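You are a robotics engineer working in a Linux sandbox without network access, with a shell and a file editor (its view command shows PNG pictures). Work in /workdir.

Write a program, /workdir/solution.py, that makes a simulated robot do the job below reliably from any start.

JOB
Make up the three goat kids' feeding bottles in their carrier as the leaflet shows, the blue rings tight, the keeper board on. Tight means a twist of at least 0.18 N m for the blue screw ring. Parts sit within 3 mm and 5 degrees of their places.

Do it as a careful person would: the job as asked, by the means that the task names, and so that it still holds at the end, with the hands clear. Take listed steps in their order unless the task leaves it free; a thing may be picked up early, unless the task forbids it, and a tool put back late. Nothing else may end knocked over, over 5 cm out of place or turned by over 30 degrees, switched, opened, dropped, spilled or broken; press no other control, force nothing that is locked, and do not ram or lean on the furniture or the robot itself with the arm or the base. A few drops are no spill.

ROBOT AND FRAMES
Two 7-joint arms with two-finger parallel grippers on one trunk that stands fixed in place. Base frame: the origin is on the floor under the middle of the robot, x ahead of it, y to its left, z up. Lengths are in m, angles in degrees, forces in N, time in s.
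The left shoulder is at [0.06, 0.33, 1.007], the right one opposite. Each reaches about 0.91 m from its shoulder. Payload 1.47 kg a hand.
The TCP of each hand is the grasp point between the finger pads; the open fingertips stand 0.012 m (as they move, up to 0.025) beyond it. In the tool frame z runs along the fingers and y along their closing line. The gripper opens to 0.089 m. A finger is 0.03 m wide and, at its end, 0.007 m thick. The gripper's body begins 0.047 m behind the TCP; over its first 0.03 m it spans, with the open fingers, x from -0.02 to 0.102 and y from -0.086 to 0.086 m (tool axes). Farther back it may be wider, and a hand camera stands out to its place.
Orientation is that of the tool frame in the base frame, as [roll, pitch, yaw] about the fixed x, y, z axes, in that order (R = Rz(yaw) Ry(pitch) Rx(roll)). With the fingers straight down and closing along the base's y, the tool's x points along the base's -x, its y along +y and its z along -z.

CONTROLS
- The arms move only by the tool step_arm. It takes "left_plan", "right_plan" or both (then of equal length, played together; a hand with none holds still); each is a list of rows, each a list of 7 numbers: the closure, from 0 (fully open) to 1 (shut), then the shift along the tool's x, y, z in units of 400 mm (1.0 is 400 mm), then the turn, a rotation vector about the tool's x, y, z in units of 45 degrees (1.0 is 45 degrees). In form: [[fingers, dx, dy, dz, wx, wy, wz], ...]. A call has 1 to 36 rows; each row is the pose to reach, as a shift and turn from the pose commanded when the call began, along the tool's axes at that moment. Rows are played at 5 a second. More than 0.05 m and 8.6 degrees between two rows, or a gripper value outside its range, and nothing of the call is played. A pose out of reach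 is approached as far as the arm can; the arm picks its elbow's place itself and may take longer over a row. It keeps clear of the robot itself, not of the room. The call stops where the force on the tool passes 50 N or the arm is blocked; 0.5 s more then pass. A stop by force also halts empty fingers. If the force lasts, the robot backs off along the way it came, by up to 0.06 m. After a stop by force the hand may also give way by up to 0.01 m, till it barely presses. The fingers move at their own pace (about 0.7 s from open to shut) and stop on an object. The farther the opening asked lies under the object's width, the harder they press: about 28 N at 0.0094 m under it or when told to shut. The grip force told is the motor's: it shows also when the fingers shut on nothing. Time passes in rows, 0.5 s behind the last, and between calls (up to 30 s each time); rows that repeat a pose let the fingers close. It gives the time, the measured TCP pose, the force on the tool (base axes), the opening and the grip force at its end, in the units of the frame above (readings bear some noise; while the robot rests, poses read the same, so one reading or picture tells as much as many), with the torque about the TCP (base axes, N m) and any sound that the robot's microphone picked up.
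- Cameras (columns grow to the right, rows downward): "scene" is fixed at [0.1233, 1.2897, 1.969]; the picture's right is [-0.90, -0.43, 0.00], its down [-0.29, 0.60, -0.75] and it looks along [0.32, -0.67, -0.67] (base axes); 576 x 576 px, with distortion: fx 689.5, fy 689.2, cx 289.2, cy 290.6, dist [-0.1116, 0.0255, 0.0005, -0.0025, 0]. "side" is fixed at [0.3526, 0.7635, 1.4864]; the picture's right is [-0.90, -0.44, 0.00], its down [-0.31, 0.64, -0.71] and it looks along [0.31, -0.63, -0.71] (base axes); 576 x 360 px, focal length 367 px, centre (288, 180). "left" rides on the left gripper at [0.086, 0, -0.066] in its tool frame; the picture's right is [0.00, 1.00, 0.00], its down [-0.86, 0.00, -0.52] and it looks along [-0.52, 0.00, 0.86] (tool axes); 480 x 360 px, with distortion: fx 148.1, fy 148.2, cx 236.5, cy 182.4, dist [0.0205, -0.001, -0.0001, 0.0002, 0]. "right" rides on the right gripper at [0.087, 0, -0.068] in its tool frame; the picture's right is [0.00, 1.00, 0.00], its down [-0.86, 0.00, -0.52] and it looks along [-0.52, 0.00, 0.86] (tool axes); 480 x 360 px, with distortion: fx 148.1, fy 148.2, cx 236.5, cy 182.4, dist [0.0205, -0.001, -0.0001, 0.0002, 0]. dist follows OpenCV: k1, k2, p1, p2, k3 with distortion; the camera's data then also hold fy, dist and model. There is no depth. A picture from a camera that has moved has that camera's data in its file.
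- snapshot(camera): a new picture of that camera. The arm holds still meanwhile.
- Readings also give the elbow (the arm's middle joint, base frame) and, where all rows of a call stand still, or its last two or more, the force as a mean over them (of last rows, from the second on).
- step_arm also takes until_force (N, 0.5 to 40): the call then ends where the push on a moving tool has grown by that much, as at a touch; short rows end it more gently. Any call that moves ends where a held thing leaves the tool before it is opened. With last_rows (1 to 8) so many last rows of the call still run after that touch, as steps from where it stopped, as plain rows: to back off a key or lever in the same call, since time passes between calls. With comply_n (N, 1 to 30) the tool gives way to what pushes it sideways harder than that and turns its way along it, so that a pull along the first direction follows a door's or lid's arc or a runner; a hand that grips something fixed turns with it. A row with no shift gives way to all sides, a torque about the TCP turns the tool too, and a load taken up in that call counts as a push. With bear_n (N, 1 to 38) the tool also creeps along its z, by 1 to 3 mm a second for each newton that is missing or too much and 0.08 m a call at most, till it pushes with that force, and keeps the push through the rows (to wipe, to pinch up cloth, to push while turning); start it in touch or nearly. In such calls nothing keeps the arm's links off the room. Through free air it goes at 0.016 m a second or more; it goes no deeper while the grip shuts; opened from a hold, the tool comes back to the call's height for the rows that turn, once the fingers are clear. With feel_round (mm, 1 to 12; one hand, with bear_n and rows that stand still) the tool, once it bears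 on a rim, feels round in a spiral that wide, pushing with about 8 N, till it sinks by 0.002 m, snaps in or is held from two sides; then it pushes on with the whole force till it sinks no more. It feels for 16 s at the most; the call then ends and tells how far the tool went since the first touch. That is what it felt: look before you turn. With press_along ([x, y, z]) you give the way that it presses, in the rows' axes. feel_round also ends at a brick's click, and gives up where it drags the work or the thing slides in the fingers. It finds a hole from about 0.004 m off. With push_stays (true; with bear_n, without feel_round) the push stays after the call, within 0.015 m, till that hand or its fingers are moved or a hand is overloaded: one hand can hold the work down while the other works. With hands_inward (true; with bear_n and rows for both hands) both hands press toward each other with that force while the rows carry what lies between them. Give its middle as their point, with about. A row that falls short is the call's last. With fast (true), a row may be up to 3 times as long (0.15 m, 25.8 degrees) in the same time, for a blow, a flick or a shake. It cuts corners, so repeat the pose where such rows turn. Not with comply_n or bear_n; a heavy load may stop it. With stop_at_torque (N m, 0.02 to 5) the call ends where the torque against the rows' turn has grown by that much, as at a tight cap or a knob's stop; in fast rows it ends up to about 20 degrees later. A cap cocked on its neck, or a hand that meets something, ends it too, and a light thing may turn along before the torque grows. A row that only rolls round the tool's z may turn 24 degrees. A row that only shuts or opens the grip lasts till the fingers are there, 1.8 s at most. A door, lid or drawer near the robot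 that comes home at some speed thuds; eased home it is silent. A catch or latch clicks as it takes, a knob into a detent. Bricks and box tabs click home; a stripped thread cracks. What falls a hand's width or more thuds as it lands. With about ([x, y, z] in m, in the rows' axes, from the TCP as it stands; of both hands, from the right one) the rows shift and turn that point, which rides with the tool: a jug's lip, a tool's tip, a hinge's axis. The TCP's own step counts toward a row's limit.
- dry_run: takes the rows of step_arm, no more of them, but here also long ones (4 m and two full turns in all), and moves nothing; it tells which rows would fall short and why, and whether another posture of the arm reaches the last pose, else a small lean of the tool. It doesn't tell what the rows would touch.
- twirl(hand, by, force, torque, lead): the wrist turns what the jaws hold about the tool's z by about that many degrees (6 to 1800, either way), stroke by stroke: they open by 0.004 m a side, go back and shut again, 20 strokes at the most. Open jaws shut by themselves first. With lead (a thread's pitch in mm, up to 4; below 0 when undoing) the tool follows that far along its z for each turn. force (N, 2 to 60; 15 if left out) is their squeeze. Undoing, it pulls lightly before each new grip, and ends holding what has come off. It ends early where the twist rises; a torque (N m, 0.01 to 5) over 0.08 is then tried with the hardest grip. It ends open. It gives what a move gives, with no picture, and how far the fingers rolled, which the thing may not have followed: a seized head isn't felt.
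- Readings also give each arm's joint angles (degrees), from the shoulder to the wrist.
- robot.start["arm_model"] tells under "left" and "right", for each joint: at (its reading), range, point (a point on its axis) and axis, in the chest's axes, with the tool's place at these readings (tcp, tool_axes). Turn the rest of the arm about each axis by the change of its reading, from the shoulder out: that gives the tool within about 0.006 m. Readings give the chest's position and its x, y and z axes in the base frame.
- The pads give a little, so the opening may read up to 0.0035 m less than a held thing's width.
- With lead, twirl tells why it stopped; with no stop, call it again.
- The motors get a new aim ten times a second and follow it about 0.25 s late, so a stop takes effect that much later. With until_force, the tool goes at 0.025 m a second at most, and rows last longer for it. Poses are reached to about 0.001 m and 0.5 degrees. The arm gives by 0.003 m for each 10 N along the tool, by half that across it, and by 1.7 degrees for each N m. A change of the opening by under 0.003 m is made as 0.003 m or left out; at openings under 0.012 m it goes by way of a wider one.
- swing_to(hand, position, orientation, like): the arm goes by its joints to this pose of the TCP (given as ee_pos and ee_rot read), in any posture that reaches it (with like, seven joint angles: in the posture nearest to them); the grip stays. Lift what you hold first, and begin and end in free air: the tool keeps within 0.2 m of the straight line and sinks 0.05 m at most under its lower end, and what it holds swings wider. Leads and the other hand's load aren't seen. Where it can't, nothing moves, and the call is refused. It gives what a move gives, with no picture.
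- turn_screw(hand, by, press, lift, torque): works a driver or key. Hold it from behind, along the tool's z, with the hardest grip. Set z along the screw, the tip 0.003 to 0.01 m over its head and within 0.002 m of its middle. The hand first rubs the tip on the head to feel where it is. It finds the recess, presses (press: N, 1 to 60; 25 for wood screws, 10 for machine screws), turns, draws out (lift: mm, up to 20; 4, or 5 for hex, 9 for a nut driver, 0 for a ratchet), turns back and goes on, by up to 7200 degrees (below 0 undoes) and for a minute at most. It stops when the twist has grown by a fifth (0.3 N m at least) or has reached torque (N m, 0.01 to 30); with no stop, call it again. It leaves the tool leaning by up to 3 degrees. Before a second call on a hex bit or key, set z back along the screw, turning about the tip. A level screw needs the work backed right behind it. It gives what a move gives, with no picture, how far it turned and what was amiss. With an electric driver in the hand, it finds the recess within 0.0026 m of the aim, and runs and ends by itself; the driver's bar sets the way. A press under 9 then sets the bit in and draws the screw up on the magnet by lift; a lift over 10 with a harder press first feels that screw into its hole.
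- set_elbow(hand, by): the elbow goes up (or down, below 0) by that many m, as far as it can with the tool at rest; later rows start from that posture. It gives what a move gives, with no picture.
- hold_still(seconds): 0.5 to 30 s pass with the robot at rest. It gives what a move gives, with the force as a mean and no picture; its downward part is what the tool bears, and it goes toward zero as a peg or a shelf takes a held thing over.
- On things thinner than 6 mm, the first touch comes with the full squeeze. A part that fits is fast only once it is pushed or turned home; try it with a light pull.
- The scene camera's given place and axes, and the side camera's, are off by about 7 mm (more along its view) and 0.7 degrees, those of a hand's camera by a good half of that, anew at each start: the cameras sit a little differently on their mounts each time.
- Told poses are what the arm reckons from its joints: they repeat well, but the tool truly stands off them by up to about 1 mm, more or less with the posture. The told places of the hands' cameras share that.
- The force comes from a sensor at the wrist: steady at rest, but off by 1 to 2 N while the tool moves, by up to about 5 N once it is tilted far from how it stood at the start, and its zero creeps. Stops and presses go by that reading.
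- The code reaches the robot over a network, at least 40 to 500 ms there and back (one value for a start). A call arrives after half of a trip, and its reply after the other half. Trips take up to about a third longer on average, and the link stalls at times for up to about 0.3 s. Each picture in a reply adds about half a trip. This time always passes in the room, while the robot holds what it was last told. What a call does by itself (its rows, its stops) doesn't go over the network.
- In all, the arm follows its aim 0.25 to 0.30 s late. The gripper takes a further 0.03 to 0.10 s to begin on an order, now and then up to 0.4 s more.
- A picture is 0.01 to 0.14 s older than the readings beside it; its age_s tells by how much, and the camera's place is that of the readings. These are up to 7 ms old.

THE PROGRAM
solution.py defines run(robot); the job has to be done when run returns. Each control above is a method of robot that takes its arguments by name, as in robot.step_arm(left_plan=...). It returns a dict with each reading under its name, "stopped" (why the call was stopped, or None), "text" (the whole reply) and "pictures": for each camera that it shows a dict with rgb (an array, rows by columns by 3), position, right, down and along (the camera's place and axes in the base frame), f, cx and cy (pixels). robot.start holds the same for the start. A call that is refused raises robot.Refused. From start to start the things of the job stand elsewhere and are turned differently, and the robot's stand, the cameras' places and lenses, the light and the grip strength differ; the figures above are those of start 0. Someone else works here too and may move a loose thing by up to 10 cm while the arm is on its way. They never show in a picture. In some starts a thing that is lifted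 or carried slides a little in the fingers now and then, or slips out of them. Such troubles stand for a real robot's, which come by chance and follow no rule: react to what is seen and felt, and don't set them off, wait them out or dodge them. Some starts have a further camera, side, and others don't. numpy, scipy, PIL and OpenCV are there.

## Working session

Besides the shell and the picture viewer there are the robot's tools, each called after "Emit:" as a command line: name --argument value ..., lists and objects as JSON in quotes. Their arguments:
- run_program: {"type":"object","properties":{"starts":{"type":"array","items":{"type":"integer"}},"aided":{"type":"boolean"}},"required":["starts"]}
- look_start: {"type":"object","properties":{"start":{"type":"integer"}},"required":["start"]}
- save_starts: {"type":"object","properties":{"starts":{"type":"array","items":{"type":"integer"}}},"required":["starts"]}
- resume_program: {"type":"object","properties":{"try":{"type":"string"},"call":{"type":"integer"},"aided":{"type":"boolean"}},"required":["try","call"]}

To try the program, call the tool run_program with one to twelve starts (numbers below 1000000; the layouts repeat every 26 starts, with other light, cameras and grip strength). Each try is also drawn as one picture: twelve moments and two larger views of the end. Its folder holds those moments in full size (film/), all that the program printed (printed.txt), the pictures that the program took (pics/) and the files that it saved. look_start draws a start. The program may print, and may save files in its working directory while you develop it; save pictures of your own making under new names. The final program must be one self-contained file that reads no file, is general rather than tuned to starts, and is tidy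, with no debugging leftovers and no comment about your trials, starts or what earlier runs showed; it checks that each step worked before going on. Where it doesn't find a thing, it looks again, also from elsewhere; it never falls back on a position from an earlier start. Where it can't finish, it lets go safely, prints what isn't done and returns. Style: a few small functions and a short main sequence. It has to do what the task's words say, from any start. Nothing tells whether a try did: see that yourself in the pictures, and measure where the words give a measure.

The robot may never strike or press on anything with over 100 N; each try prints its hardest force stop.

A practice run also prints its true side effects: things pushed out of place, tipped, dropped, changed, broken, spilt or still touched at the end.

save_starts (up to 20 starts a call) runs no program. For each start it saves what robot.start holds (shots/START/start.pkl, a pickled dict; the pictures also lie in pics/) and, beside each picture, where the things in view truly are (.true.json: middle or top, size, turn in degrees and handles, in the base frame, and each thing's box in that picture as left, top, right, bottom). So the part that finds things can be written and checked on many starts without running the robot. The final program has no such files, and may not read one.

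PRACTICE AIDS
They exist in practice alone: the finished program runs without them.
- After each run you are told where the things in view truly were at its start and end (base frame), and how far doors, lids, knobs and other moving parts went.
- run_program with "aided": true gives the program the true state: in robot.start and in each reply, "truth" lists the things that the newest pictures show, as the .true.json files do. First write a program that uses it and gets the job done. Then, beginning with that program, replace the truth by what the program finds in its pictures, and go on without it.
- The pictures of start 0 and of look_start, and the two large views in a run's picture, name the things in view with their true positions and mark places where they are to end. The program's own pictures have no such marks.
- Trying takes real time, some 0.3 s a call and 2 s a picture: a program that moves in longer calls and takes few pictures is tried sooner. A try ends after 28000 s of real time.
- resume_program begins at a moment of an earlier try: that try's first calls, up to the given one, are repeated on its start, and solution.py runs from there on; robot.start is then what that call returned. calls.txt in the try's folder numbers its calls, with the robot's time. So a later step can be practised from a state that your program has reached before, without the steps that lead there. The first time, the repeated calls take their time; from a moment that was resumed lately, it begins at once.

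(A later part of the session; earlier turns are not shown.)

View /workdir/tmp/show.png

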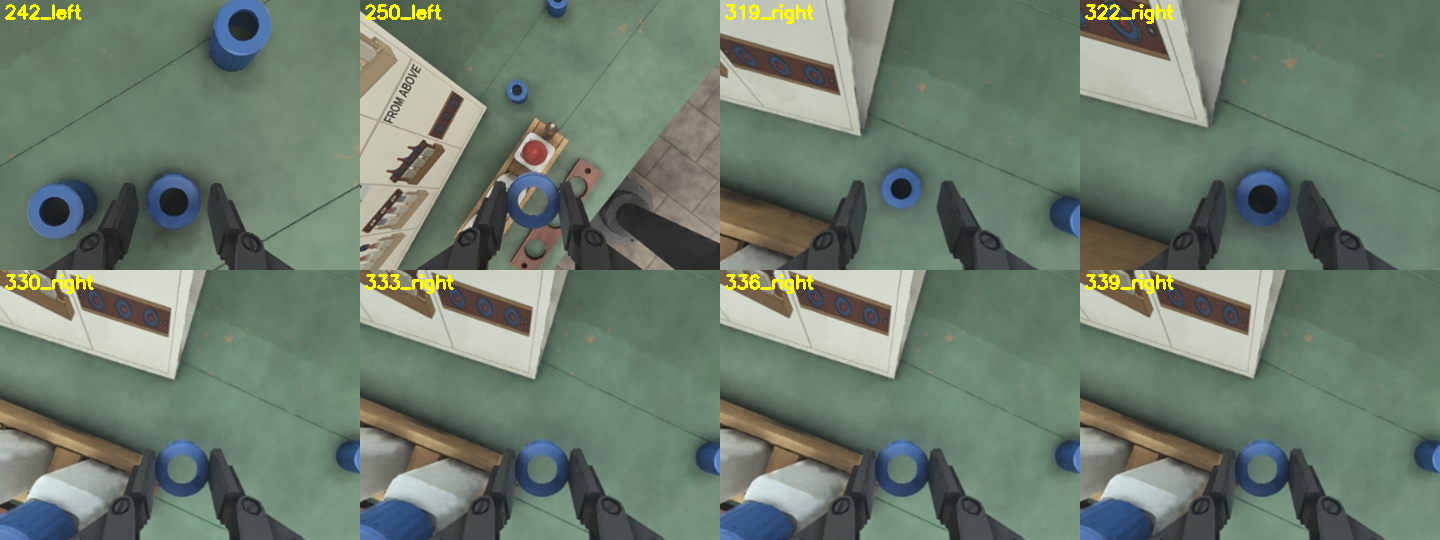

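```bash
cd /workdir && ls && ls src dev tmp && wc -l src/*
```

```text
__pycache__
dev
pics
runs
shots
solution.py
src
start0
tmp
dev:
acc.py
base.py
brief
drops.py
drops2.py
drops3.py
drops4.py
drops5.py
e1.py
e2.py
e3.py
e3lib.py
e4.py
e4lib.py
e5.py
e6.py
falls
harness.py
lg
mc.py
mk
mkv
mont.py
moves.py
probe_bare.py
probe_curve.py
probe_parts.py
probe_press.py
probe_seton.py
probe_twist.py
probe_undo.py
prof.py
res0.py
res315.py
retest.py
seq.py
shape.py
sheet.py
show.py
t1.py
t10.py
t11.py
t12.py
t13.py
t14.py
t15.py
t16.py
t17.py
t18.py
t19.py
t2.py
t20.py
t21.py
t22.py
t23.py
t24.py
t25.py
t26.py
t27.py
t28.py
t29.py
t3.py
t30.py
t31.py
t32.py
t33.py
t34.py
t35.py
t36.py
t37.py
t38.py
t39.py
t4.py
t40.py
t41.py
t5.py
t6.py
t7.py
t8.py
t9.py
vlib.py
x1.py
x2.py
x3.py
x4.py
x5.py
x6.py
x7.py
x8.py
x9.py

src:
a_head.py
b_shapes.py
c_view.py
d_find.py
e_arm.py
f_plan.py
g_job.py

tmp:
a.png
b.png
hues.pkl
layouts.pkl
m0.png
m1.png
m2.png
mounts.pkl
o1.txt
o2.txt
q.py
s1.png
s333.png
s334.png
scenes.pkl
show.png
show2.png
show_teat.png
show_valve.png
src_016
src_019
src_028
src_033
src_035
src_036
src_058
src_060
src_070
stats.py
t39_old.pkl
t40_new.pkl
t40_old.pkl
t7_after.txt
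t7_before.txt
t7_new.txt
t7_old.txt
turns.pkl
v.txt
   16 src/a_head.py
  114 src/b_shapes.py
  163 src/c_view.py
  156 src/d_find.py
  122 src/e_arm.py
   86 src/f_plan.py
  498 src/g_job.py
 1155 total
```

```bash
cd /workdir && cat src/g_job.py
```

```text
# ---------------------------------------------------------------- the job

COUNTS = {'carrier': 1, 'board': 1, 'ring': 3, 'valve': 3, 'teat': 3, 'leaflet': 1, 'bottle': 3}
# Poses for looking over the table: x, y, z, heading, lean.
LOOKOUTS = {'left': [(.66, .17, .95, -15, 5), (.62, .20, .95, -75, 25), (.62, .16, .95, 0, 40),
                     (.62, .22, .95, 55, 20), (.62, .42, .98, 0, 30)],
            'right': [(.64, -.20, .92, 20, 45), (.64, -.12, .92, 70, 15), (.62, -.16, .92, -30, 25),
                      (.55, -.30, .98, 10, 30)]}
# Per kind: the height over its seat at which it is lined up, and how far short of the seat it may touch.
# A squeezed teat stops on the valve's stem and sinks home when let go; a ring stops on the thread.
LANDINGS = {'bottle': (.045, .015), 'valve': (.016, .006), 'teat': (.021, .02), 'ring': (.028, .0125),
            'board': (.03, .01)}
CENTRED_ON = {'valve': ['bottle'], 'teat': ['valve'], 'ring': ['bottle', 'teat']}
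HANDY_LEANS = {'left': range(13, 33), 'right': range(13, 48)}
THREAD_PITCH, THREAD_LENGTH, TIGHT = 0.003, 0.006, 0.26


class Job:
    def __init__(self, robot):
        self.left, self.right = self.arms = Arm(robot, 'left'), Arm(robot, 'right')
        self.loose = []

    def others(self, thing):
        return [part for t in self.loose if t is not thing for part in (t, *t.riders)]

    def of_kind(self, *kinds):
        return [t for t in self.loose if t.kind in kinds]

    @property
    def carrier(self):
        return self.of_kind('carrier')[0]

    def to_come(self):
        """The bottles as they will stand in the carrier."""
        return [self.carrier.seated(kind, x) for x in POCKETS for kind in ('bottle', 'teat', 'ring')]

    # ------------------------------------------------------------ looking

    def tour(self, arm, shift=0.0):
        self.give_way(arm)
        views = []
        for x, y, z, heading, lean in LOOKOUTS[arm.side]:
            self.travel(arm, np.array([x + shift, y, max(z, self.headroom(arm) - 0.01)]), pose(heading, lean))
            views.append(arm.look())
        return views

    def survey(self):
        """Find everything, and find how each hand camera sits on its bracket."""
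        for arm in self.arms:
            arm.swing(*self.home(arm))
        tours = [self.tour(self.right), self.tour(self.left)]
        views = tours[0] + tours[1]
        marks = [t for kind in ('carrier', 'board', 'ring', 'valve', 'teat')
                 for t in candidates(kind, views, [], COUNTS[kind])]
        for tour in tours:
            fit(marks, tour, mount=True, reaches=(10, 8, 6, 4, 3, 2, 2, 2))
        for shift in (0.04, -0.05, None):
            for kind, count in COUNTS.items():
                self.loose += find(kind, views, self.loose, count - len(self.of_kind(kind)))
            missing = [k for k, count in COUNTS.items() if k != 'leaflet' and len(self.of_kind(k)) < count]
            if not missing:
                return
            if shift:
                views = self.tour(self.right, shift) + self.tour(self.left, shift)
        raise Trouble('these were not found: ' + ', '.join(missing))

    def refresh(self, view, target=None):
        """Measure the target anew, and follow other things that were moved. Returns whether the target shows."""
        seen = target is not None and locate(target, [view], self.others(target))
        for thing in self.loose:
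            if thing not in (target, self.left.held, self.right.held) and thing.kind != 'leaflet':
                follow(thing, [view], self.others(thing))
        return seen

    def search(self, thing):
        """Look all over the table for a thing that is not where it was, and may have fallen over."""
        for shift in (0, -0.07, 0.05):
            views = [view for arm in self.arms if not arm.held for view in self.tour(arm, shift)]
            found = find_lost(thing, views, self.others(thing))
            if found:
                thing.p, thing.R = found.p, found.R
                return
        raise Trouble(f'a {thing.kind} is lost')

    def inspect(self, kind, x, view, **options):
        """Measure the part that should be at this place in the carrier."""
        others = [self.carrier.seated(k, at) for k, at in self.carrier.load if at != x or SEATS[k] > SEATS[kind]]
        others += [t for t in self.loose if t.kind != kind]
        return measure(self.carrier.seated(kind, x), [view], others, **options)

    # ------------------------------------------------------------ moving about

    def home(self, arm):
        return np.array([0.5, 0.42 * arm.sign, 1.0]), pose(0, arm.lean if arm.held else 25)

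    def park(self, arm):
        """Take the arm aside, and undo the drift of its posture."""
        if np.linalg.norm(arm.p - self.home(arm)[0]) > 0.03:
            self.travel(arm, *self.home(arm))
            if not arm.held:
                arm.swing(*self.home(arm))

    def give_way(self, arm):
        """Take the other arm out of this one's way."""
        self.park(self.right if arm is self.left else self.left)

    def headroom(self, arm):
        """The height of the TCP at which the hand and its load pass over everything."""
        tops = [t.at(SURFACES[t.kind])[:, 2].max() for t in self.others(arm.held) if t.kind != 'leaflet']
        return max([TABLE + 0.135, *tops]) + 0.02 + max(0.03, np.linalg.norm(arm.held_p) if arm.held else 0)

    def travel(self, arm, p, R):
        """Go up, across and down again; a short way is gone directly."""
        if np.linalg.norm((p - arm.p)[:2]) < 0.015 and abs(heading_of(R @ arm.R.T)) < 8:
            return arm.move((p, R))
        z = self.headroom(arm)
        start, end = (q + UP * max(0, z - q[2]) for q in (arm.p, p))
        arm.move((start, arm.R), (end, R), *[(end, R)] * int(p[2] < z - 0.02), (p, R))

    # ------------------------------------------------------------ taking

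    def best_grip(self, arm, thing, more=()):
        """The cost of the easiest way to take a thing, and its heading and lean."""
        points = obstacles(self.others(thing) + list(more), thing.p)
        headings, leans = arm.bearing(thing.p) + np.arange(-100, 101, 10), LEANS
        if thing.kind == 'board':
            headings, leans = [(thing.yaw + 180) % 180 - 180], (10, 15)
        elif not thing.upright and thing.tilt < 165:
            in_line = thing.pointing + np.array([-180, 0, 180])
            headings = [*in_line, *headings] if thing.fallen and thing.kind in SMALL else in_line
        costs = [(awkwardness(arm, thing, *way, points), way) for way in product(headings, leans)]
        return min((cost + self.later_cost(arm, thing, *way) if cost < 100 else cost, way) for cost, way in costs)

    def later_cost(self, arm, thing, heading, lean):
        """The grip has to let a tilted part be tipped up, and a square one be lined up with the carrier."""
        if thing.fallen and abs(ahead(heading + 90) @ thing.R[:, 2]) > 0.1:
            return 55
        if not thing.upright:
            tilt, last_lean = best_tipping(pose(heading, lean).T @ thing.R)
            return tilt / 3 + (0 if thing.fallen else abs(last_lean - 15) / 3)
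        if thing.kind != 'board' and (lean not in HANDY_LEANS[arm.side] or abs(heading - arm.bearing(thing.p)) > 75):
            return 55
        if thing.kind not in ('bottle', 'board'):
            return 0
        seat = self.carrier.seated(*next(step for step in STEPS[len(self.carrier.load):] if step[0] == thing.kind))
        return min(50, awkwardness(self.left, seat, heading + seat.yaw - thing.yaw, lean,
                                   obstacles(self.others(thing), seat.p), 0.006))

    def choose_arm(self, thing):
        cost = self.best_grip(self.left, thing)[0]
        if thing.kind in ('bottle', 'board') or cost < 14 or cost <= self.best_grip(self.right, thing)[0]:
            return self.left
        return self.right

    def try_to_take(self, arm, thing, R):
        """One go at gripping a thing. Returns False if it was not where it was expected."""
        width = grip_width(thing, R)
        self.give_way(arm)
        arm.closure = 1 - (width + JAW_GAP) / 0.089
        self.travel(arm, grip_point(thing, R) + UP * HOVER, R)
        for allowed in (0.01, 0.003):
            expected = grip_point(thing, R)
            if not self.refresh(arm.look(), thing):
                arm.rise(HOVER)
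                if not self.refresh(arm.look(), thing):
                    self.search(thing)
                return False
            p = grip_point(thing, R)
            room = clearance(obstacles(self.others(thing), p), p, R, arm.opening)
            if np.linalg.norm(p - expected) > allowed or room < 0.001:
                return False
            if arm.p[2] > p[2] + 0.01:
                arm.move((p + UP * 0.025, R))
                if arm.play([(p, R)], until_force=6):
                    self.back_off(arm, thing)
                    return False
        arm.settle(p, R)
        if not arm.grip(width):
            self.back_off(arm, thing)
            return False
        arm.hold(thing)
        arm.held_p[1] = 0
        if thing.kind == 'board':
            arm.held_R = arm.R.T @ turn_about(UP, arm.heading)
        arm.rise(0.02)
        return True

    def back_off(self, arm, thing):
        """Give up a grip that felt wrong. A valve that looks upright but feels wide stands on its stem."""
        wide = arm.opening > 0.025
        arm.jaws(max(grip_width(thing, arm.R) + JAW_GAP, arm.opening + 0.007))
        arm.rise(HOVER)
        if wide and thing.kind == 'valve' and thing.upright and not self.carrier.bears(thing):
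            thing.turn_over()

    def take(self, thing):
        """Pick a thing up, upright, with the arm that suits it, and return that arm."""
        for go in range(10):
            arm = self.choose_arm(thing)
            cost, way = self.best_grip(arm, thing)
            if cost > 100 or go == 6:
                self.make_room(thing)
            elif self.try_to_take(arm, thing, pose(*way)):
                if thing.upright:
                    return arm
                self.set_down(arm)
        raise Trouble(f'a {thing.kind} could not be gripped')

    def make_room(self, thing):
        """Draw the board away from the carrier; for any other part, move its nearest neighbour."""
        if thing.kind == 'board':
            return self.draw_off(thing)
        for other in sorted(self.of_kind(*SMALL), key=lambda t: np.linalg.norm(t.p - thing.p)):
            if 0 < np.linalg.norm(other.p - thing.p) < 0.1 and self.best_grip(self.choose_arm(other), other)[0] < 100:
                return self.set_down(self.take(other))
        raise Trouble(f'there is no room to grip a {thing.kind}')

    def draw_off(self, board):
        """Slide the board sideways, with the shut fingers in its middle hole."""
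        arm, R = self.left, pose((board.yaw + 180) % 180 - 180, 10)
        offset, away = UP * 0.006 - R[:, 2] * fingertip(0), R[:, 1] * np.sign(R[:, 1] @ (board.p - self.carrier.p))
        self.give_way(arm)
        arm.closure = 1.0
        self.travel(arm, board.p + offset + UP * HOVER, R)
        expected = board.p
        if not self.refresh(arm.look(), board):
            return self.search(board)
        if np.linalg.norm(board.p - expected) < 0.005 and not arm.play([(board.p + offset, R)], until_force=6):
            arm.play([(board.p + offset + away * 0.035, R)], until_force=10)
            board.p = board.p + away * 0.022
        arm.rise(HOVER)

    def fetch(self, kind):
        """Get a thing of this kind into the left hand: first one that sits badly, else the easiest."""
        thing = min(self.of_kind(kind), key=lambda t: (not self.carrier.bears(t), self.best_grip(self.left, t)[0]))
        for _ in range(3):
            arm = self.take(thing)
            if arm is self.left and (kind == 'board' or round(arm.lean) in HANDY_LEANS['left']):
                return thing
            self.set_down(arm)
        raise Trouble(f'a {kind} could not be passed to the left hand')

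    def check_grip(self, arm, view):
        """See how the held thing sits in the fingers now."""
        thing = arm.held
        if not arm.gripping:
            raise Trouble(f'a {thing.kind} slipped out of the fingers')
        seen = measure(thing, [view], [], freedom=IN_HAND, reaches=(8, 6, 4, 3, 2, 2))
        if seen.support > FAIR:
            thing.p, thing.R = seen.p, seen.R
            arm.hold(thing)

    # ------------------------------------------------------------ putting down

    def lower(self, arm, foot, R, gap):
        """Lower the held thing onto its place. Returns how far short of it the thing came to rest."""
        p = foot - R @ arm.held_p
        if not arm.play([(p + UP * gap, R)], until_force=6):
            arm.settle(p + UP * gap, R)
            arm.play([(p - UP * 0.006, R)], step=0.002, until_force=7 if arm.held.kind in ('bottle', 'board') else 4)
        return arm.held.p[2] - foot[2]

    def let_go(self, arm, thing, z):
        """Leave the thing standing at this height."""
        arm.held, thing.p, thing.R = None, np.array([*thing.p[:2], z]), turn_about(UP, thing.yaw)
        arm.jaws(arm.width + 0.007)
        arm.rise(HOVER)

    def free_spot(self, arm, lean):
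        """A clear place on the table for the held thing, from which the left arm can take it."""
        thing, spots = arm.held, []
        points = np.vstack([t.at(SURFACES[t.kind]) for t in self.others(thing) + self.to_come()])
        tree, rim = cKDTree(points[:, :2]), (SOLIDS[thing.kind][0][0] @ thing.R.T)[:, :2]
        later = [(self.left, 20)] if thing.upright else [(arm, LEANS[0]), (arm, LEANS[-1])]
        for x, y in product(np.arange(0.56, 0.8, 0.02), np.arange(-0.32, 0.6, 0.02)):
            spot, room = Thing(thing.kind, (x, y, TABLE)), tree.query(np.vstack([rim, rim / 2]) + (x, y))[0].min()
            if room > 0.015:
                near = points[np.linalg.norm(points - spot.p, axis=1) < 0.28]
                costs = [min(150, awkwardness(a, spot, self.putting_heading(a, spot.p), way, near))
                         for a, way in [(arm, lean), *later]]
                spots.append((costs[0] + np.mean(costs[1:]) + 0.1 / min(room, 0.06) + 0.3 / (x - TABLE_EDGE)
                              + np.linalg.norm(spot.p - thing.p), x, y))
        if not spots or min(spots)[0] > 100:
            raise Trouble(f'there is no free place for a {thing.kind}')
        return np.array([*min(spots)[1:], TABLE])

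    def putting_heading(self, arm, foot):
        square = arm.held and arm.held.kind not in SMALL and not arm.held.fallen
        return arm.heading if square else arm.bearing(foot)

    def set_down(self, arm):
        """Stand the held thing on a free place on the table, as nearly upright as the hand can lean."""
        thing, steady = arm.held, arm.held.upright
        lean, allowed = (arm.lean, 0.012) if steady else (best_tipping(arm.held_R)[1], 0.04)
        self.give_way(arm)
        foot = self.free_spot(arm, lean)
        for _ in range(3):
            R = pose(self.putting_heading(arm, foot), lean)
            self.travel(arm, foot - R @ arm.held_p + UP * 0.07, R)
            view = arm.look()
            self.check_grip(arm, view)
            self.refresh(view)
            planned, foot = foot, self.free_spot(arm, lean)
            if np.allclose(planned, foot) and (self.lower(arm, foot, R, allowed) < allowed or not arm.gripping):
                self.let_go(arm, thing, TABLE)
                if not steady:
                    self.search(thing)
                return
        raise Trouble(f'a {thing.kind} could not be put down')

    def clear_carrier(self):
        """Move away the parts that could not be reached once the bottles stand in the carrier."""
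        for thing in self.of_kind(*SMALL):
            now, later = (min(self.best_grip(a, thing, more)[0] for a in self.arms) for more in ((), self.to_come()))
            if later > max(27, now + 5):
                self.set_down(self.take(thing))

    # ------------------------------------------------------------ seating

    def seat_pose(self, thing, foot):
        """The tool's axes for seating the held thing upright."""
        arm = self.left
        upright = turn_about(UP, self.carrier.yaw) @ arm.held_R.T
        if thing.kind in ('bottle', 'board'):
            return upright
        lean, points = np.degrees(np.arcsin(upright[2, 0])), obstacles(self.others(thing), foot)
        points = points[np.linalg.norm((points - foot)[:, :2], axis=1) > 0.033]
        heading = min(arm.bearing(foot) + np.arange(-40, 41, 10),
                      key=lambda h: awkwardness(arm, Thing(thing.kind, foot), h, lean, points, 0.007))
        return turn_about(UP, heading - heading_of(upright)) @ upright

    def aim(self, thing, x):
        """Measure the seat from just in front of it, with the held thing in the same picture."""
        arm = self.left
        for _ in range(4):
            expected = self.carrier.seated(thing.kind, x).p
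            R = self.seat_pose(thing, expected)
            back = 0.1 * ahead(heading_of(R) + 90) if thing.kind == 'board' else 0.045 * ahead(heading_of(R))
            self.give_way(arm)
            self.travel(arm, np.array([*(expected - R @ arm.held_p)[:2], self.headroom(arm)]) - back, R)
            view = arm.look()
            self.check_grip(arm, view)
            if not self.refresh(view, self.carrier):
                self.search(self.carrier)
                continue
            foot = self.carrier.seated(thing.kind, x).p
            below = [self.inspect(kind, x, view) for kind in CENTRED_ON.get(thing.kind, [])]
            shown = [part.p[:2] for part in below if part.support > FAIR]
            if shown:
                foot[:2] = np.mean(shown, 0)
            if np.linalg.norm(foot - expected) < 0.006 and (shown or not below):
                return foot
        raise Trouble(f'the place for a {thing.kind} could not be seen')

    def put_on(self, thing, x):
        """Lower the held thing until it is on its seat or has slipped onto it, and return the seat."""
        arm, (gap, allowed) = self.left, LANDINGS[thing.kind]
        for _ in range(3):
            foot = self.aim(thing, x)
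            R = self.seat_pose(thing, foot)
            arm.move((np.array([*(foot - R @ arm.held_p)[:2], arm.p[2]]), R))
            if any(-0.005 < self.lower(arm, foot, R, gap) < allowed or not arm.gripping for _ in range(2)):
                return foot
        raise Trouble(f'a {thing.kind} does not go home')

    def is_home(self, part, x):
        offset, sunk = part.p - self.carrier.seated(part.kind, x).p, 0.008 if part.kind == 'teat' else 0.005
        return part.upright and np.hypot(*offset[:2]) < 0.004 and abs(offset[2]) < sunk

    def sits(self, thing, x):
        """Look whether a part that was let go is in its place: from above, and if in doubt from all round."""
        view = self.left.look()
        part = self.inspect(thing.kind, x, view, freedom=ON_SEAT)
        if part.support > FAIR and self.is_home(part, x) and (part.kind != 'valve' or shows_bore(view, part)):
            return True
        self.search(thing)
        return self.is_home(thing, x)

    # ------------------------------------------------------------ screwing

    def turn_ring(self, foot, heading, lean, sink=0.0, step=8.0, **options):
        """Turn the hand about the ring's axis. Returns why it stopped early, if it did."""
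        arm = self.left
        offset = arm.R.T @ (foot - arm.p)
        shares = np.linspace(0, 1, int(abs(heading - arm.heading) / step) + 2)[1:]
        axes = [pose(arm.heading + (heading - arm.heading) * s, lean) for s in shares]
        return arm.play([(foot - UP * sink * s - R @ offset, R) for s, R in zip(shares, axes)],
                        turn=step + 0.5, **options)

    def twist(self, foot):
        arm = self.left
        arm.rest()
        return (arm.moment + np.cross(arm.p - foot, arm.force))[2]

    def regrip_ring(self, foot, heading):
        """Take the ring anew at this heading. Returns the twist that the open hand reads."""
        arm, R = self.left, pose(heading, 20)
        arm.jaws(0.051)
        self.turn_ring(foot, heading, 20, step=20, fast=True)
        arm.settle(grip_point(Thing('ring', foot), R), R)
        slack = self.twist(foot)
        if not arm.grip(GRIPS['ring'][1]) or arm.opening < 0.04:
            raise Trouble('a ring is not on its bottle')
        return slack

    def is_tight(self, foot, slack):
        """Turn on in small steps, until the ring holds the twist at rest."""
        for _ in range(6):
            if self.twist(foot) - slack > TIGHT:
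                return True
            self.turn_ring(foot, self.left.heading - 2, 20)
        return self.twist(foot) - slack > TIGHT

    def screw(self, seat):
        """Screw the held ring down, stroke by stroke. One that binds in its first turn is undone again."""
        arm, turned, tight = self.left, 0.0, False
        span = [h for h in arm.bearing(seat) + np.arange(-60, 71, 5)
                if arm.spare_reach(grip_point(Thing('ring', seat), pose(h, 20)), pose(h, 20)) > 0.013]
        if len(span) < 5:
            raise Trouble('a ring is too far away to be turned')
        self.turn_ring(seat, arm.heading - 30, arm.lean, 0.001)
        while not tight:
            if turned > 1500:
                raise Trouble('a ring does not come tight')
            foot = seat + UP * max(0.002, THREAD_LENGTH - THREAD_PITCH * turned / 360)
            slack = self.regrip_ring(foot, span[-1])
            tight = self.turn_ring(foot, span[0], 20, 0.0015, stop_at_torque=0.17) and self.is_tight(foot, slack)
            turned += span[-1] - arm.heading
        if turned < 360:
            for _ in np.arange(0, turned + 150, span[-1] - span[0]):
                self.regrip_ring(foot, span[0])
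                self.turn_ring(foot, span[-1], 20, -0.001)
            raise Trouble('a ring binds on its thread')

    # ------------------------------------------------------------ steps

    def fit_part(self, kind, x):
        if kind == 'bottle':
            self.clear_carrier()
        thing = self.fetch(kind)
        seat = self.put_on(thing, x)
        self.left.held = None
        try:
            if kind == 'ring':
                self.screw(seat)
        finally:
            self.let_go(self.left, thing, seat[2] + THREAD_LENGTH * (kind == 'ring'))
        if kind != 'ring' and not self.sits(thing, x):
            raise Trouble(f'a {kind} did not stay in its place')
        self.loose.remove(thing)
        self.carrier.load.append((kind, x))

    def empty_hands(self):
        """Put down what is still held, and look for what has slipped out."""
        for arm in self.arms:
            thing = arm.held
            if thing and arm.gripping:
                self.set_down(arm)
            elif thing:
                self.let_go(arm, thing, TABLE)
                self.search(thing)

    def do_step(self, kind, x):
        for tries_left in range(4, -1, -1):
            try:
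                self.empty_hands()
                return self.fit_part(kind, x)
            except Trouble:
                if not tries_left:
                    raise

    def withdraw(self):
        """Put down what is still held, if need be on what is right below it, and take the hands away."""
        with suppress(Trouble):
            self.empty_hands()
        for arm in self.arms:
            with suppress(Trouble):
                if arm.held:
                    self.lower(arm, np.array([*arm.held.p[:2], TABLE]), arm.R, 0.01)
                    self.let_go(arm, arm.held, TABLE)
                self.park(arm)


STEPS = [(kind, x) for kind in ('bottle', 'valve', 'teat', 'ring') for x in POCKETS[::-1]] + [('board', 0.0)]


def run(robot):
    job, steps = Job(robot), list(STEPS)
    try:
        job.survey()
        while steps:
            job.do_step(*steps[0])
            steps.pop(0)
    except Exception as trouble:
        print(f'Stopped: {trouble}. Not fitted:', ', '.join(kind for kind, _ in steps))
    job.withdraw()
```

```bash
cd /workdir && cat src/f_plan.py src/e_*.py
```

```text
# ---------------------------------------------------------------- grasps

# Per kind: height of the lowest fingertip corner over the foot, and the width that the jaws close on.
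GRIPS = {'bottle': (.102, .0352), 'valve': (.0115, .014), 'teat': (.024, .0115), 'ring': (.009, .0435),
         'board': (.0015, .059)}
JAW_GAP, HOVER, LEANS = 0.014, 0.045, range(-30, 61, 5)


def surface(stack):
    """Points about 7 mm apart on the sides of a piece."""
    runs = [np.concatenate([[0], np.cumsum(np.linalg.norm(np.roll(o, -1, 0) - o, axis=1))]) for o in stack]
    shares = np.linspace(0, 1, int(runs[0][-1] / 0.007) + 2)
    rims = [np.column_stack([np.interp(shares * run[-1], run, np.append(c, c[0])) for c in outline.T])
            for run, outline in zip(runs, stack)]
    walls = [np.linspace(a, b, int((b[0, 2] - a[0, 2]) / 0.007) + 2).reshape(-1, 3) for a, b in zip(rims, rims[1:])]
    return np.vstack(rims + walls)


PINS = [[disc(.0045, .1164, x), disc(.0045, .135, x)] for x in POSTS]
SURFACES = {kind: np.vstack([surface(s) for s in stacks + PINS * (kind == 'carrier')])
            for kind, stacks in SOLIDS.items()}


def obstacles(things, near):
    points = np.vstack([t.at(SURFACES[t.kind]) for t in things])
    return points[np.linalg.norm((points - near)[:, :2], axis=1) < 0.28]


def clearance(points, p, R, opening):
    """The least distance from the points to the hand, which is taken as a few boxes."""
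    inner, tip = opening / 2, fingertip(opening)
    boxes = np.array([(-.015, inner, tip - .007, .015, inner + .007, tip),
                      (-.015, inner, tip - .04, .015, inner + .013, tip - .007),
                      (-.018, inner, -.047, .018, inner + .025, tip - .036),
                      (-.015, 0, -.09, .015, .054 + .38 * opening, -.032 - .3 * opening),
                      (-.027, 0, -.09, .027, .052, -.047),
                      (.03, 0, -.11, .104, .018, -.052),
                      (-.06, 0, -.3, .05, .05, -.075)])
    local = (points - p) @ R
    local[:, 1] = abs(local[:, 1])
    gaps = np.maximum(np.maximum(boxes[:, None, :3] - local, local - boxes[:, None, 3:]), 0)
    return np.sqrt((gaps ** 2).sum(-1).min(initial=1))


def grip_width(thing, R):
    return np.ptp(thing.corners @ R[:, 1]) if thing.fallen else GRIPS[thing.kind][1]


def contacts(thing, R):
    """Where the jaws meet a fallen part: a bottle below its shoulder, any other where it is widest."""
    if thing.kind == 'bottle':
        return thing.at([(0, 0, 0.067)])
    corners = thing.corners
    across = corners @ R[:, 1]
    return np.array([corners[abs(across - end) < 0.001].mean(0) for end in (across.min(), across.max())])


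def grip_point(thing, R):
    """Where the TCP has to be to grip the thing."""
    if thing.fallen:
        places, up = contacts(thing, R), UP
        corner = np.array([*places.mean(0)[:2], max(TABLE + 0.002, places[:, 2].min() - 0.011)])
    else:
        corner, up = thing.at((0, 0, GRIPS[thing.kind][0])), thing.R[:, 2]
    slope = up @ R[:, 0]
    tip = corner + up * 0.015 * abs(slope) + np.copysign(0.005, slope) * np.cross(up, R[:, 1])
    return tip - R[:, 2] * fingertip(grip_width(thing, R))


def awkwardness(arm, thing, heading, lean, points, gap=JAW_GAP):
    """A cost for gripping the thing in this way: infinite out of reach, over 100 for a collision."""
    R = pose(heading, lean)
    p = grip_point(thing, R)
    twist, spare = abs(heading - arm.bearing(thing.p)), arm.spare_reach(p + UP * HOVER, R)
    if twist > 100 or spare < 0.004:
        return np.inf
    room = clearance(points, p, R, grip_width(thing, R) + gap)
    return (100 * (room < 0.002) + 20 * max(0, 1 - room / 0.012) ** 2 + 10 * max(0, 1 - spare / 0.03) ** 2
            + (twist / 40) ** 2 + abs(lean - 10) / 5)


def best_tipping(held_R):
    """The least tilt to which the hand can bring a part that it holds with these axes, and the lean for it."""
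    return min((np.degrees(np.arccos(np.clip((pose(0, lean) @ held_R)[2, 2], -1, 1))), lean) for lean in LEANS)


# ---------------------------------------------------------------- arms

class Trouble(Exception):
    """A step did not work."""


def pose(heading, lean):
    """Tool axes: the fingers lean from straight down toward the heading, the camera on the far side."""
    return turn_about(UP, heading) @ turn_about(np.array([0, 1, 0]), -lean) @ np.diag([1.0, -1.0, -1.0])


def ahead(heading):
    return turn_about(UP, heading)[:, 0]


class Arm:
    def __init__(self, robot, side):
        self.robot, self.side, self.sign = robot, side, 1 if side == 'left' else -1
        self.shoulder = np.array([0.06, 0.33 * self.sign, 1.007])
        self.mount, self.closure, self.width, self.held = np.zeros(6), 0.0, 0.0, None
        self.read(robot.start)

    def read(self, reply):
        self.p, self.force, self.moment = (
            np.array(reply[f'{self.side}_{name}']) for name in ('ee_pos', 'wrist_force', 'moment'))
        self.R = Rotation.from_euler('xyz', reply[f'{self.side}_ee_rot'], degrees=True).as_matrix()
        self.opening, self.stopped = reply[f'{self.side}_opening'], reply.get('stopped')
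        if self.held:
            self.held.p, self.held.R = self.p + self.R @ self.held_p, self.R @ self.held_R

    def call(self, control, **arguments):
        try:
            self.read(getattr(self.robot, control)(**arguments))
        except self.robot.Refused as refusal:
            raise Trouble(f'the {self.side} arm refused a move: {refusal}') from None

    @property
    def heading(self):
        return heading_of(self.R)

    @property
    def lean(self):
        return np.degrees(np.arcsin(self.R[2, 0]))

    @property
    def gripping(self):
        return 0.6 * self.width < self.opening < self.width + 0.004

    def hold(self, thing):
        self.held, self.held_p, self.held_R = thing, self.R.T @ (thing.p - self.p), self.R.T @ thing.R

    def bearing(self, p):
        return np.degrees(np.arctan2(*(p - self.shoulder)[1::-1]))

    def spare_reach(self, p, R):
        wrist = p - 0.247 * R[:, 2] - self.shoulder
        along = wrist @ R[:, 2]
        return 0.649 - np.hypot(along, np.linalg.norm(wrist - along * R[:, 2]) - 0.076)

    def within_reach(self, p, R):
        while self.spare_reach(p, R) < 0.003:
            p = p - 0.001 * ahead(self.bearing(p))
        return p

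    def play(self, way, step=0.04, turn=8.0, **options):
        """Go through the poses in turn. Returns why the arm stopped early, if it did."""
        poses, p0, R0 = [], self.p, self.R
        for p, R in way:
            spin = Rotation.from_matrix(R @ R0.T).as_rotvec(degrees=True)
            count = int(max(np.linalg.norm(p - p0) / step, np.linalg.norm(spin) / turn) + 0.999) or 1
            poses += [(p0 + (p - p0) * s, turn_about(spin, s) @ R0) for s in np.arange(1, count + 1) / count]
            p0, R0 = p, R
        for first in range(0, len(poses), 36):
            rows = [[self.closure, *self.R.T @ (self.within_reach(p, R) - self.p) / 0.4,
                     *Rotation.from_matrix(self.R.T @ R).as_rotvec(degrees=True) / 45]
                    for p, R in poses[first:first + 36]]
            self.call('step_arm', **{f'{self.side}_plan': np.array(rows).tolist()}, **options)
            if self.stopped:
                break
        return self.stopped

    def move(self, *way, **options):
        """Move through free air. A hand that was pressing on something needs a second go to arrive."""
        for poses in (way, way[-1:]):
            if self.play([*poses, way[-1]], **options):
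                raise Trouble(f'the {self.side} arm stopped: {self.stopped}')
            if np.linalg.norm(self.within_reach(*way[-1]) - self.p) < 0.008:
                return
        raise Trouble(f'the {self.side} arm fell short')

    def settle(self, p, R):
        for _ in range(3):
            if np.linalg.norm(self.within_reach(p, R) - self.p) > 0.0005:
                self.move((p, R), step=0.02)

    def rise(self, by):
        self.move((self.p + UP * by, self.R))

    def jaws(self, width):
        self.closure = float(np.clip(1 - width / 0.089, 0, 1))
        self.call('step_arm', **{f'{self.side}_plan': [[self.closure, 0, 0, 0, 0, 0, 0]]})

    def grip(self, width):
        """Shut the jaws. Returns whether they stopped on something of this width."""
        self.width = width
        self.jaws(0)
        return self.gripping

    def rest(self):
        self.call('hold_still', seconds=0.5)

    def swing(self, p, R):
        """Go to a pose with the elbow up and the wrist untwisted."""
        angles = Rotation.from_matrix(R).as_euler('xyz', degrees=True)
        self.call('swing_to', hand=self.side, position=p.tolist(), orientation=angles.tolist(),
                  like=[0, 10, 0, 90, 0, 60, 0])

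    def look(self):
        picture = self.robot.snapshot(camera=self.side)['pictures'][self.side]
        return View(picture, self.mount, self.p, self.R, self.opening)
```

```bash
cd /workdir && ls runs | tail -15 && ls runs/070_start333 runs/070_start334 && cat runs/070_start333/printed.txt runs/070_start334/printed.txt && wc -l runs/070_start33[34]/calls.txt && sed -n 1,5p runs/070_start333/calls.txt
```

```text
067_start0
068_start0
069_start0
070_start324
070_start325
070_start326
070_start327
070_start328
070_start329
070_start330
070_start331
070_start332
070_start333
070_start334
070_start335
runs/070_start333:
calls.txt
film
film.png
pics
printed.txt
solution.py

runs/070_start334:
calls.txt
film
film.png
pics
printed.txt
solution.py
Stopped: a ring could not be put down. Not fitted: ring, ring, board
Stopped: the left arm fell short. Not fitted: bottle, valve, valve, valve, teat, teat, teat, ring, ring, ring, board
 349 runs/070_start333/calls.txt
 120 runs/070_start334/calls.txt
 469 total
1 2.9 s swing_to
2 6.1 s swing_to
3 8.7 s step_arm
4 8.8 s snapshot
5 11.7 s step_arm
```

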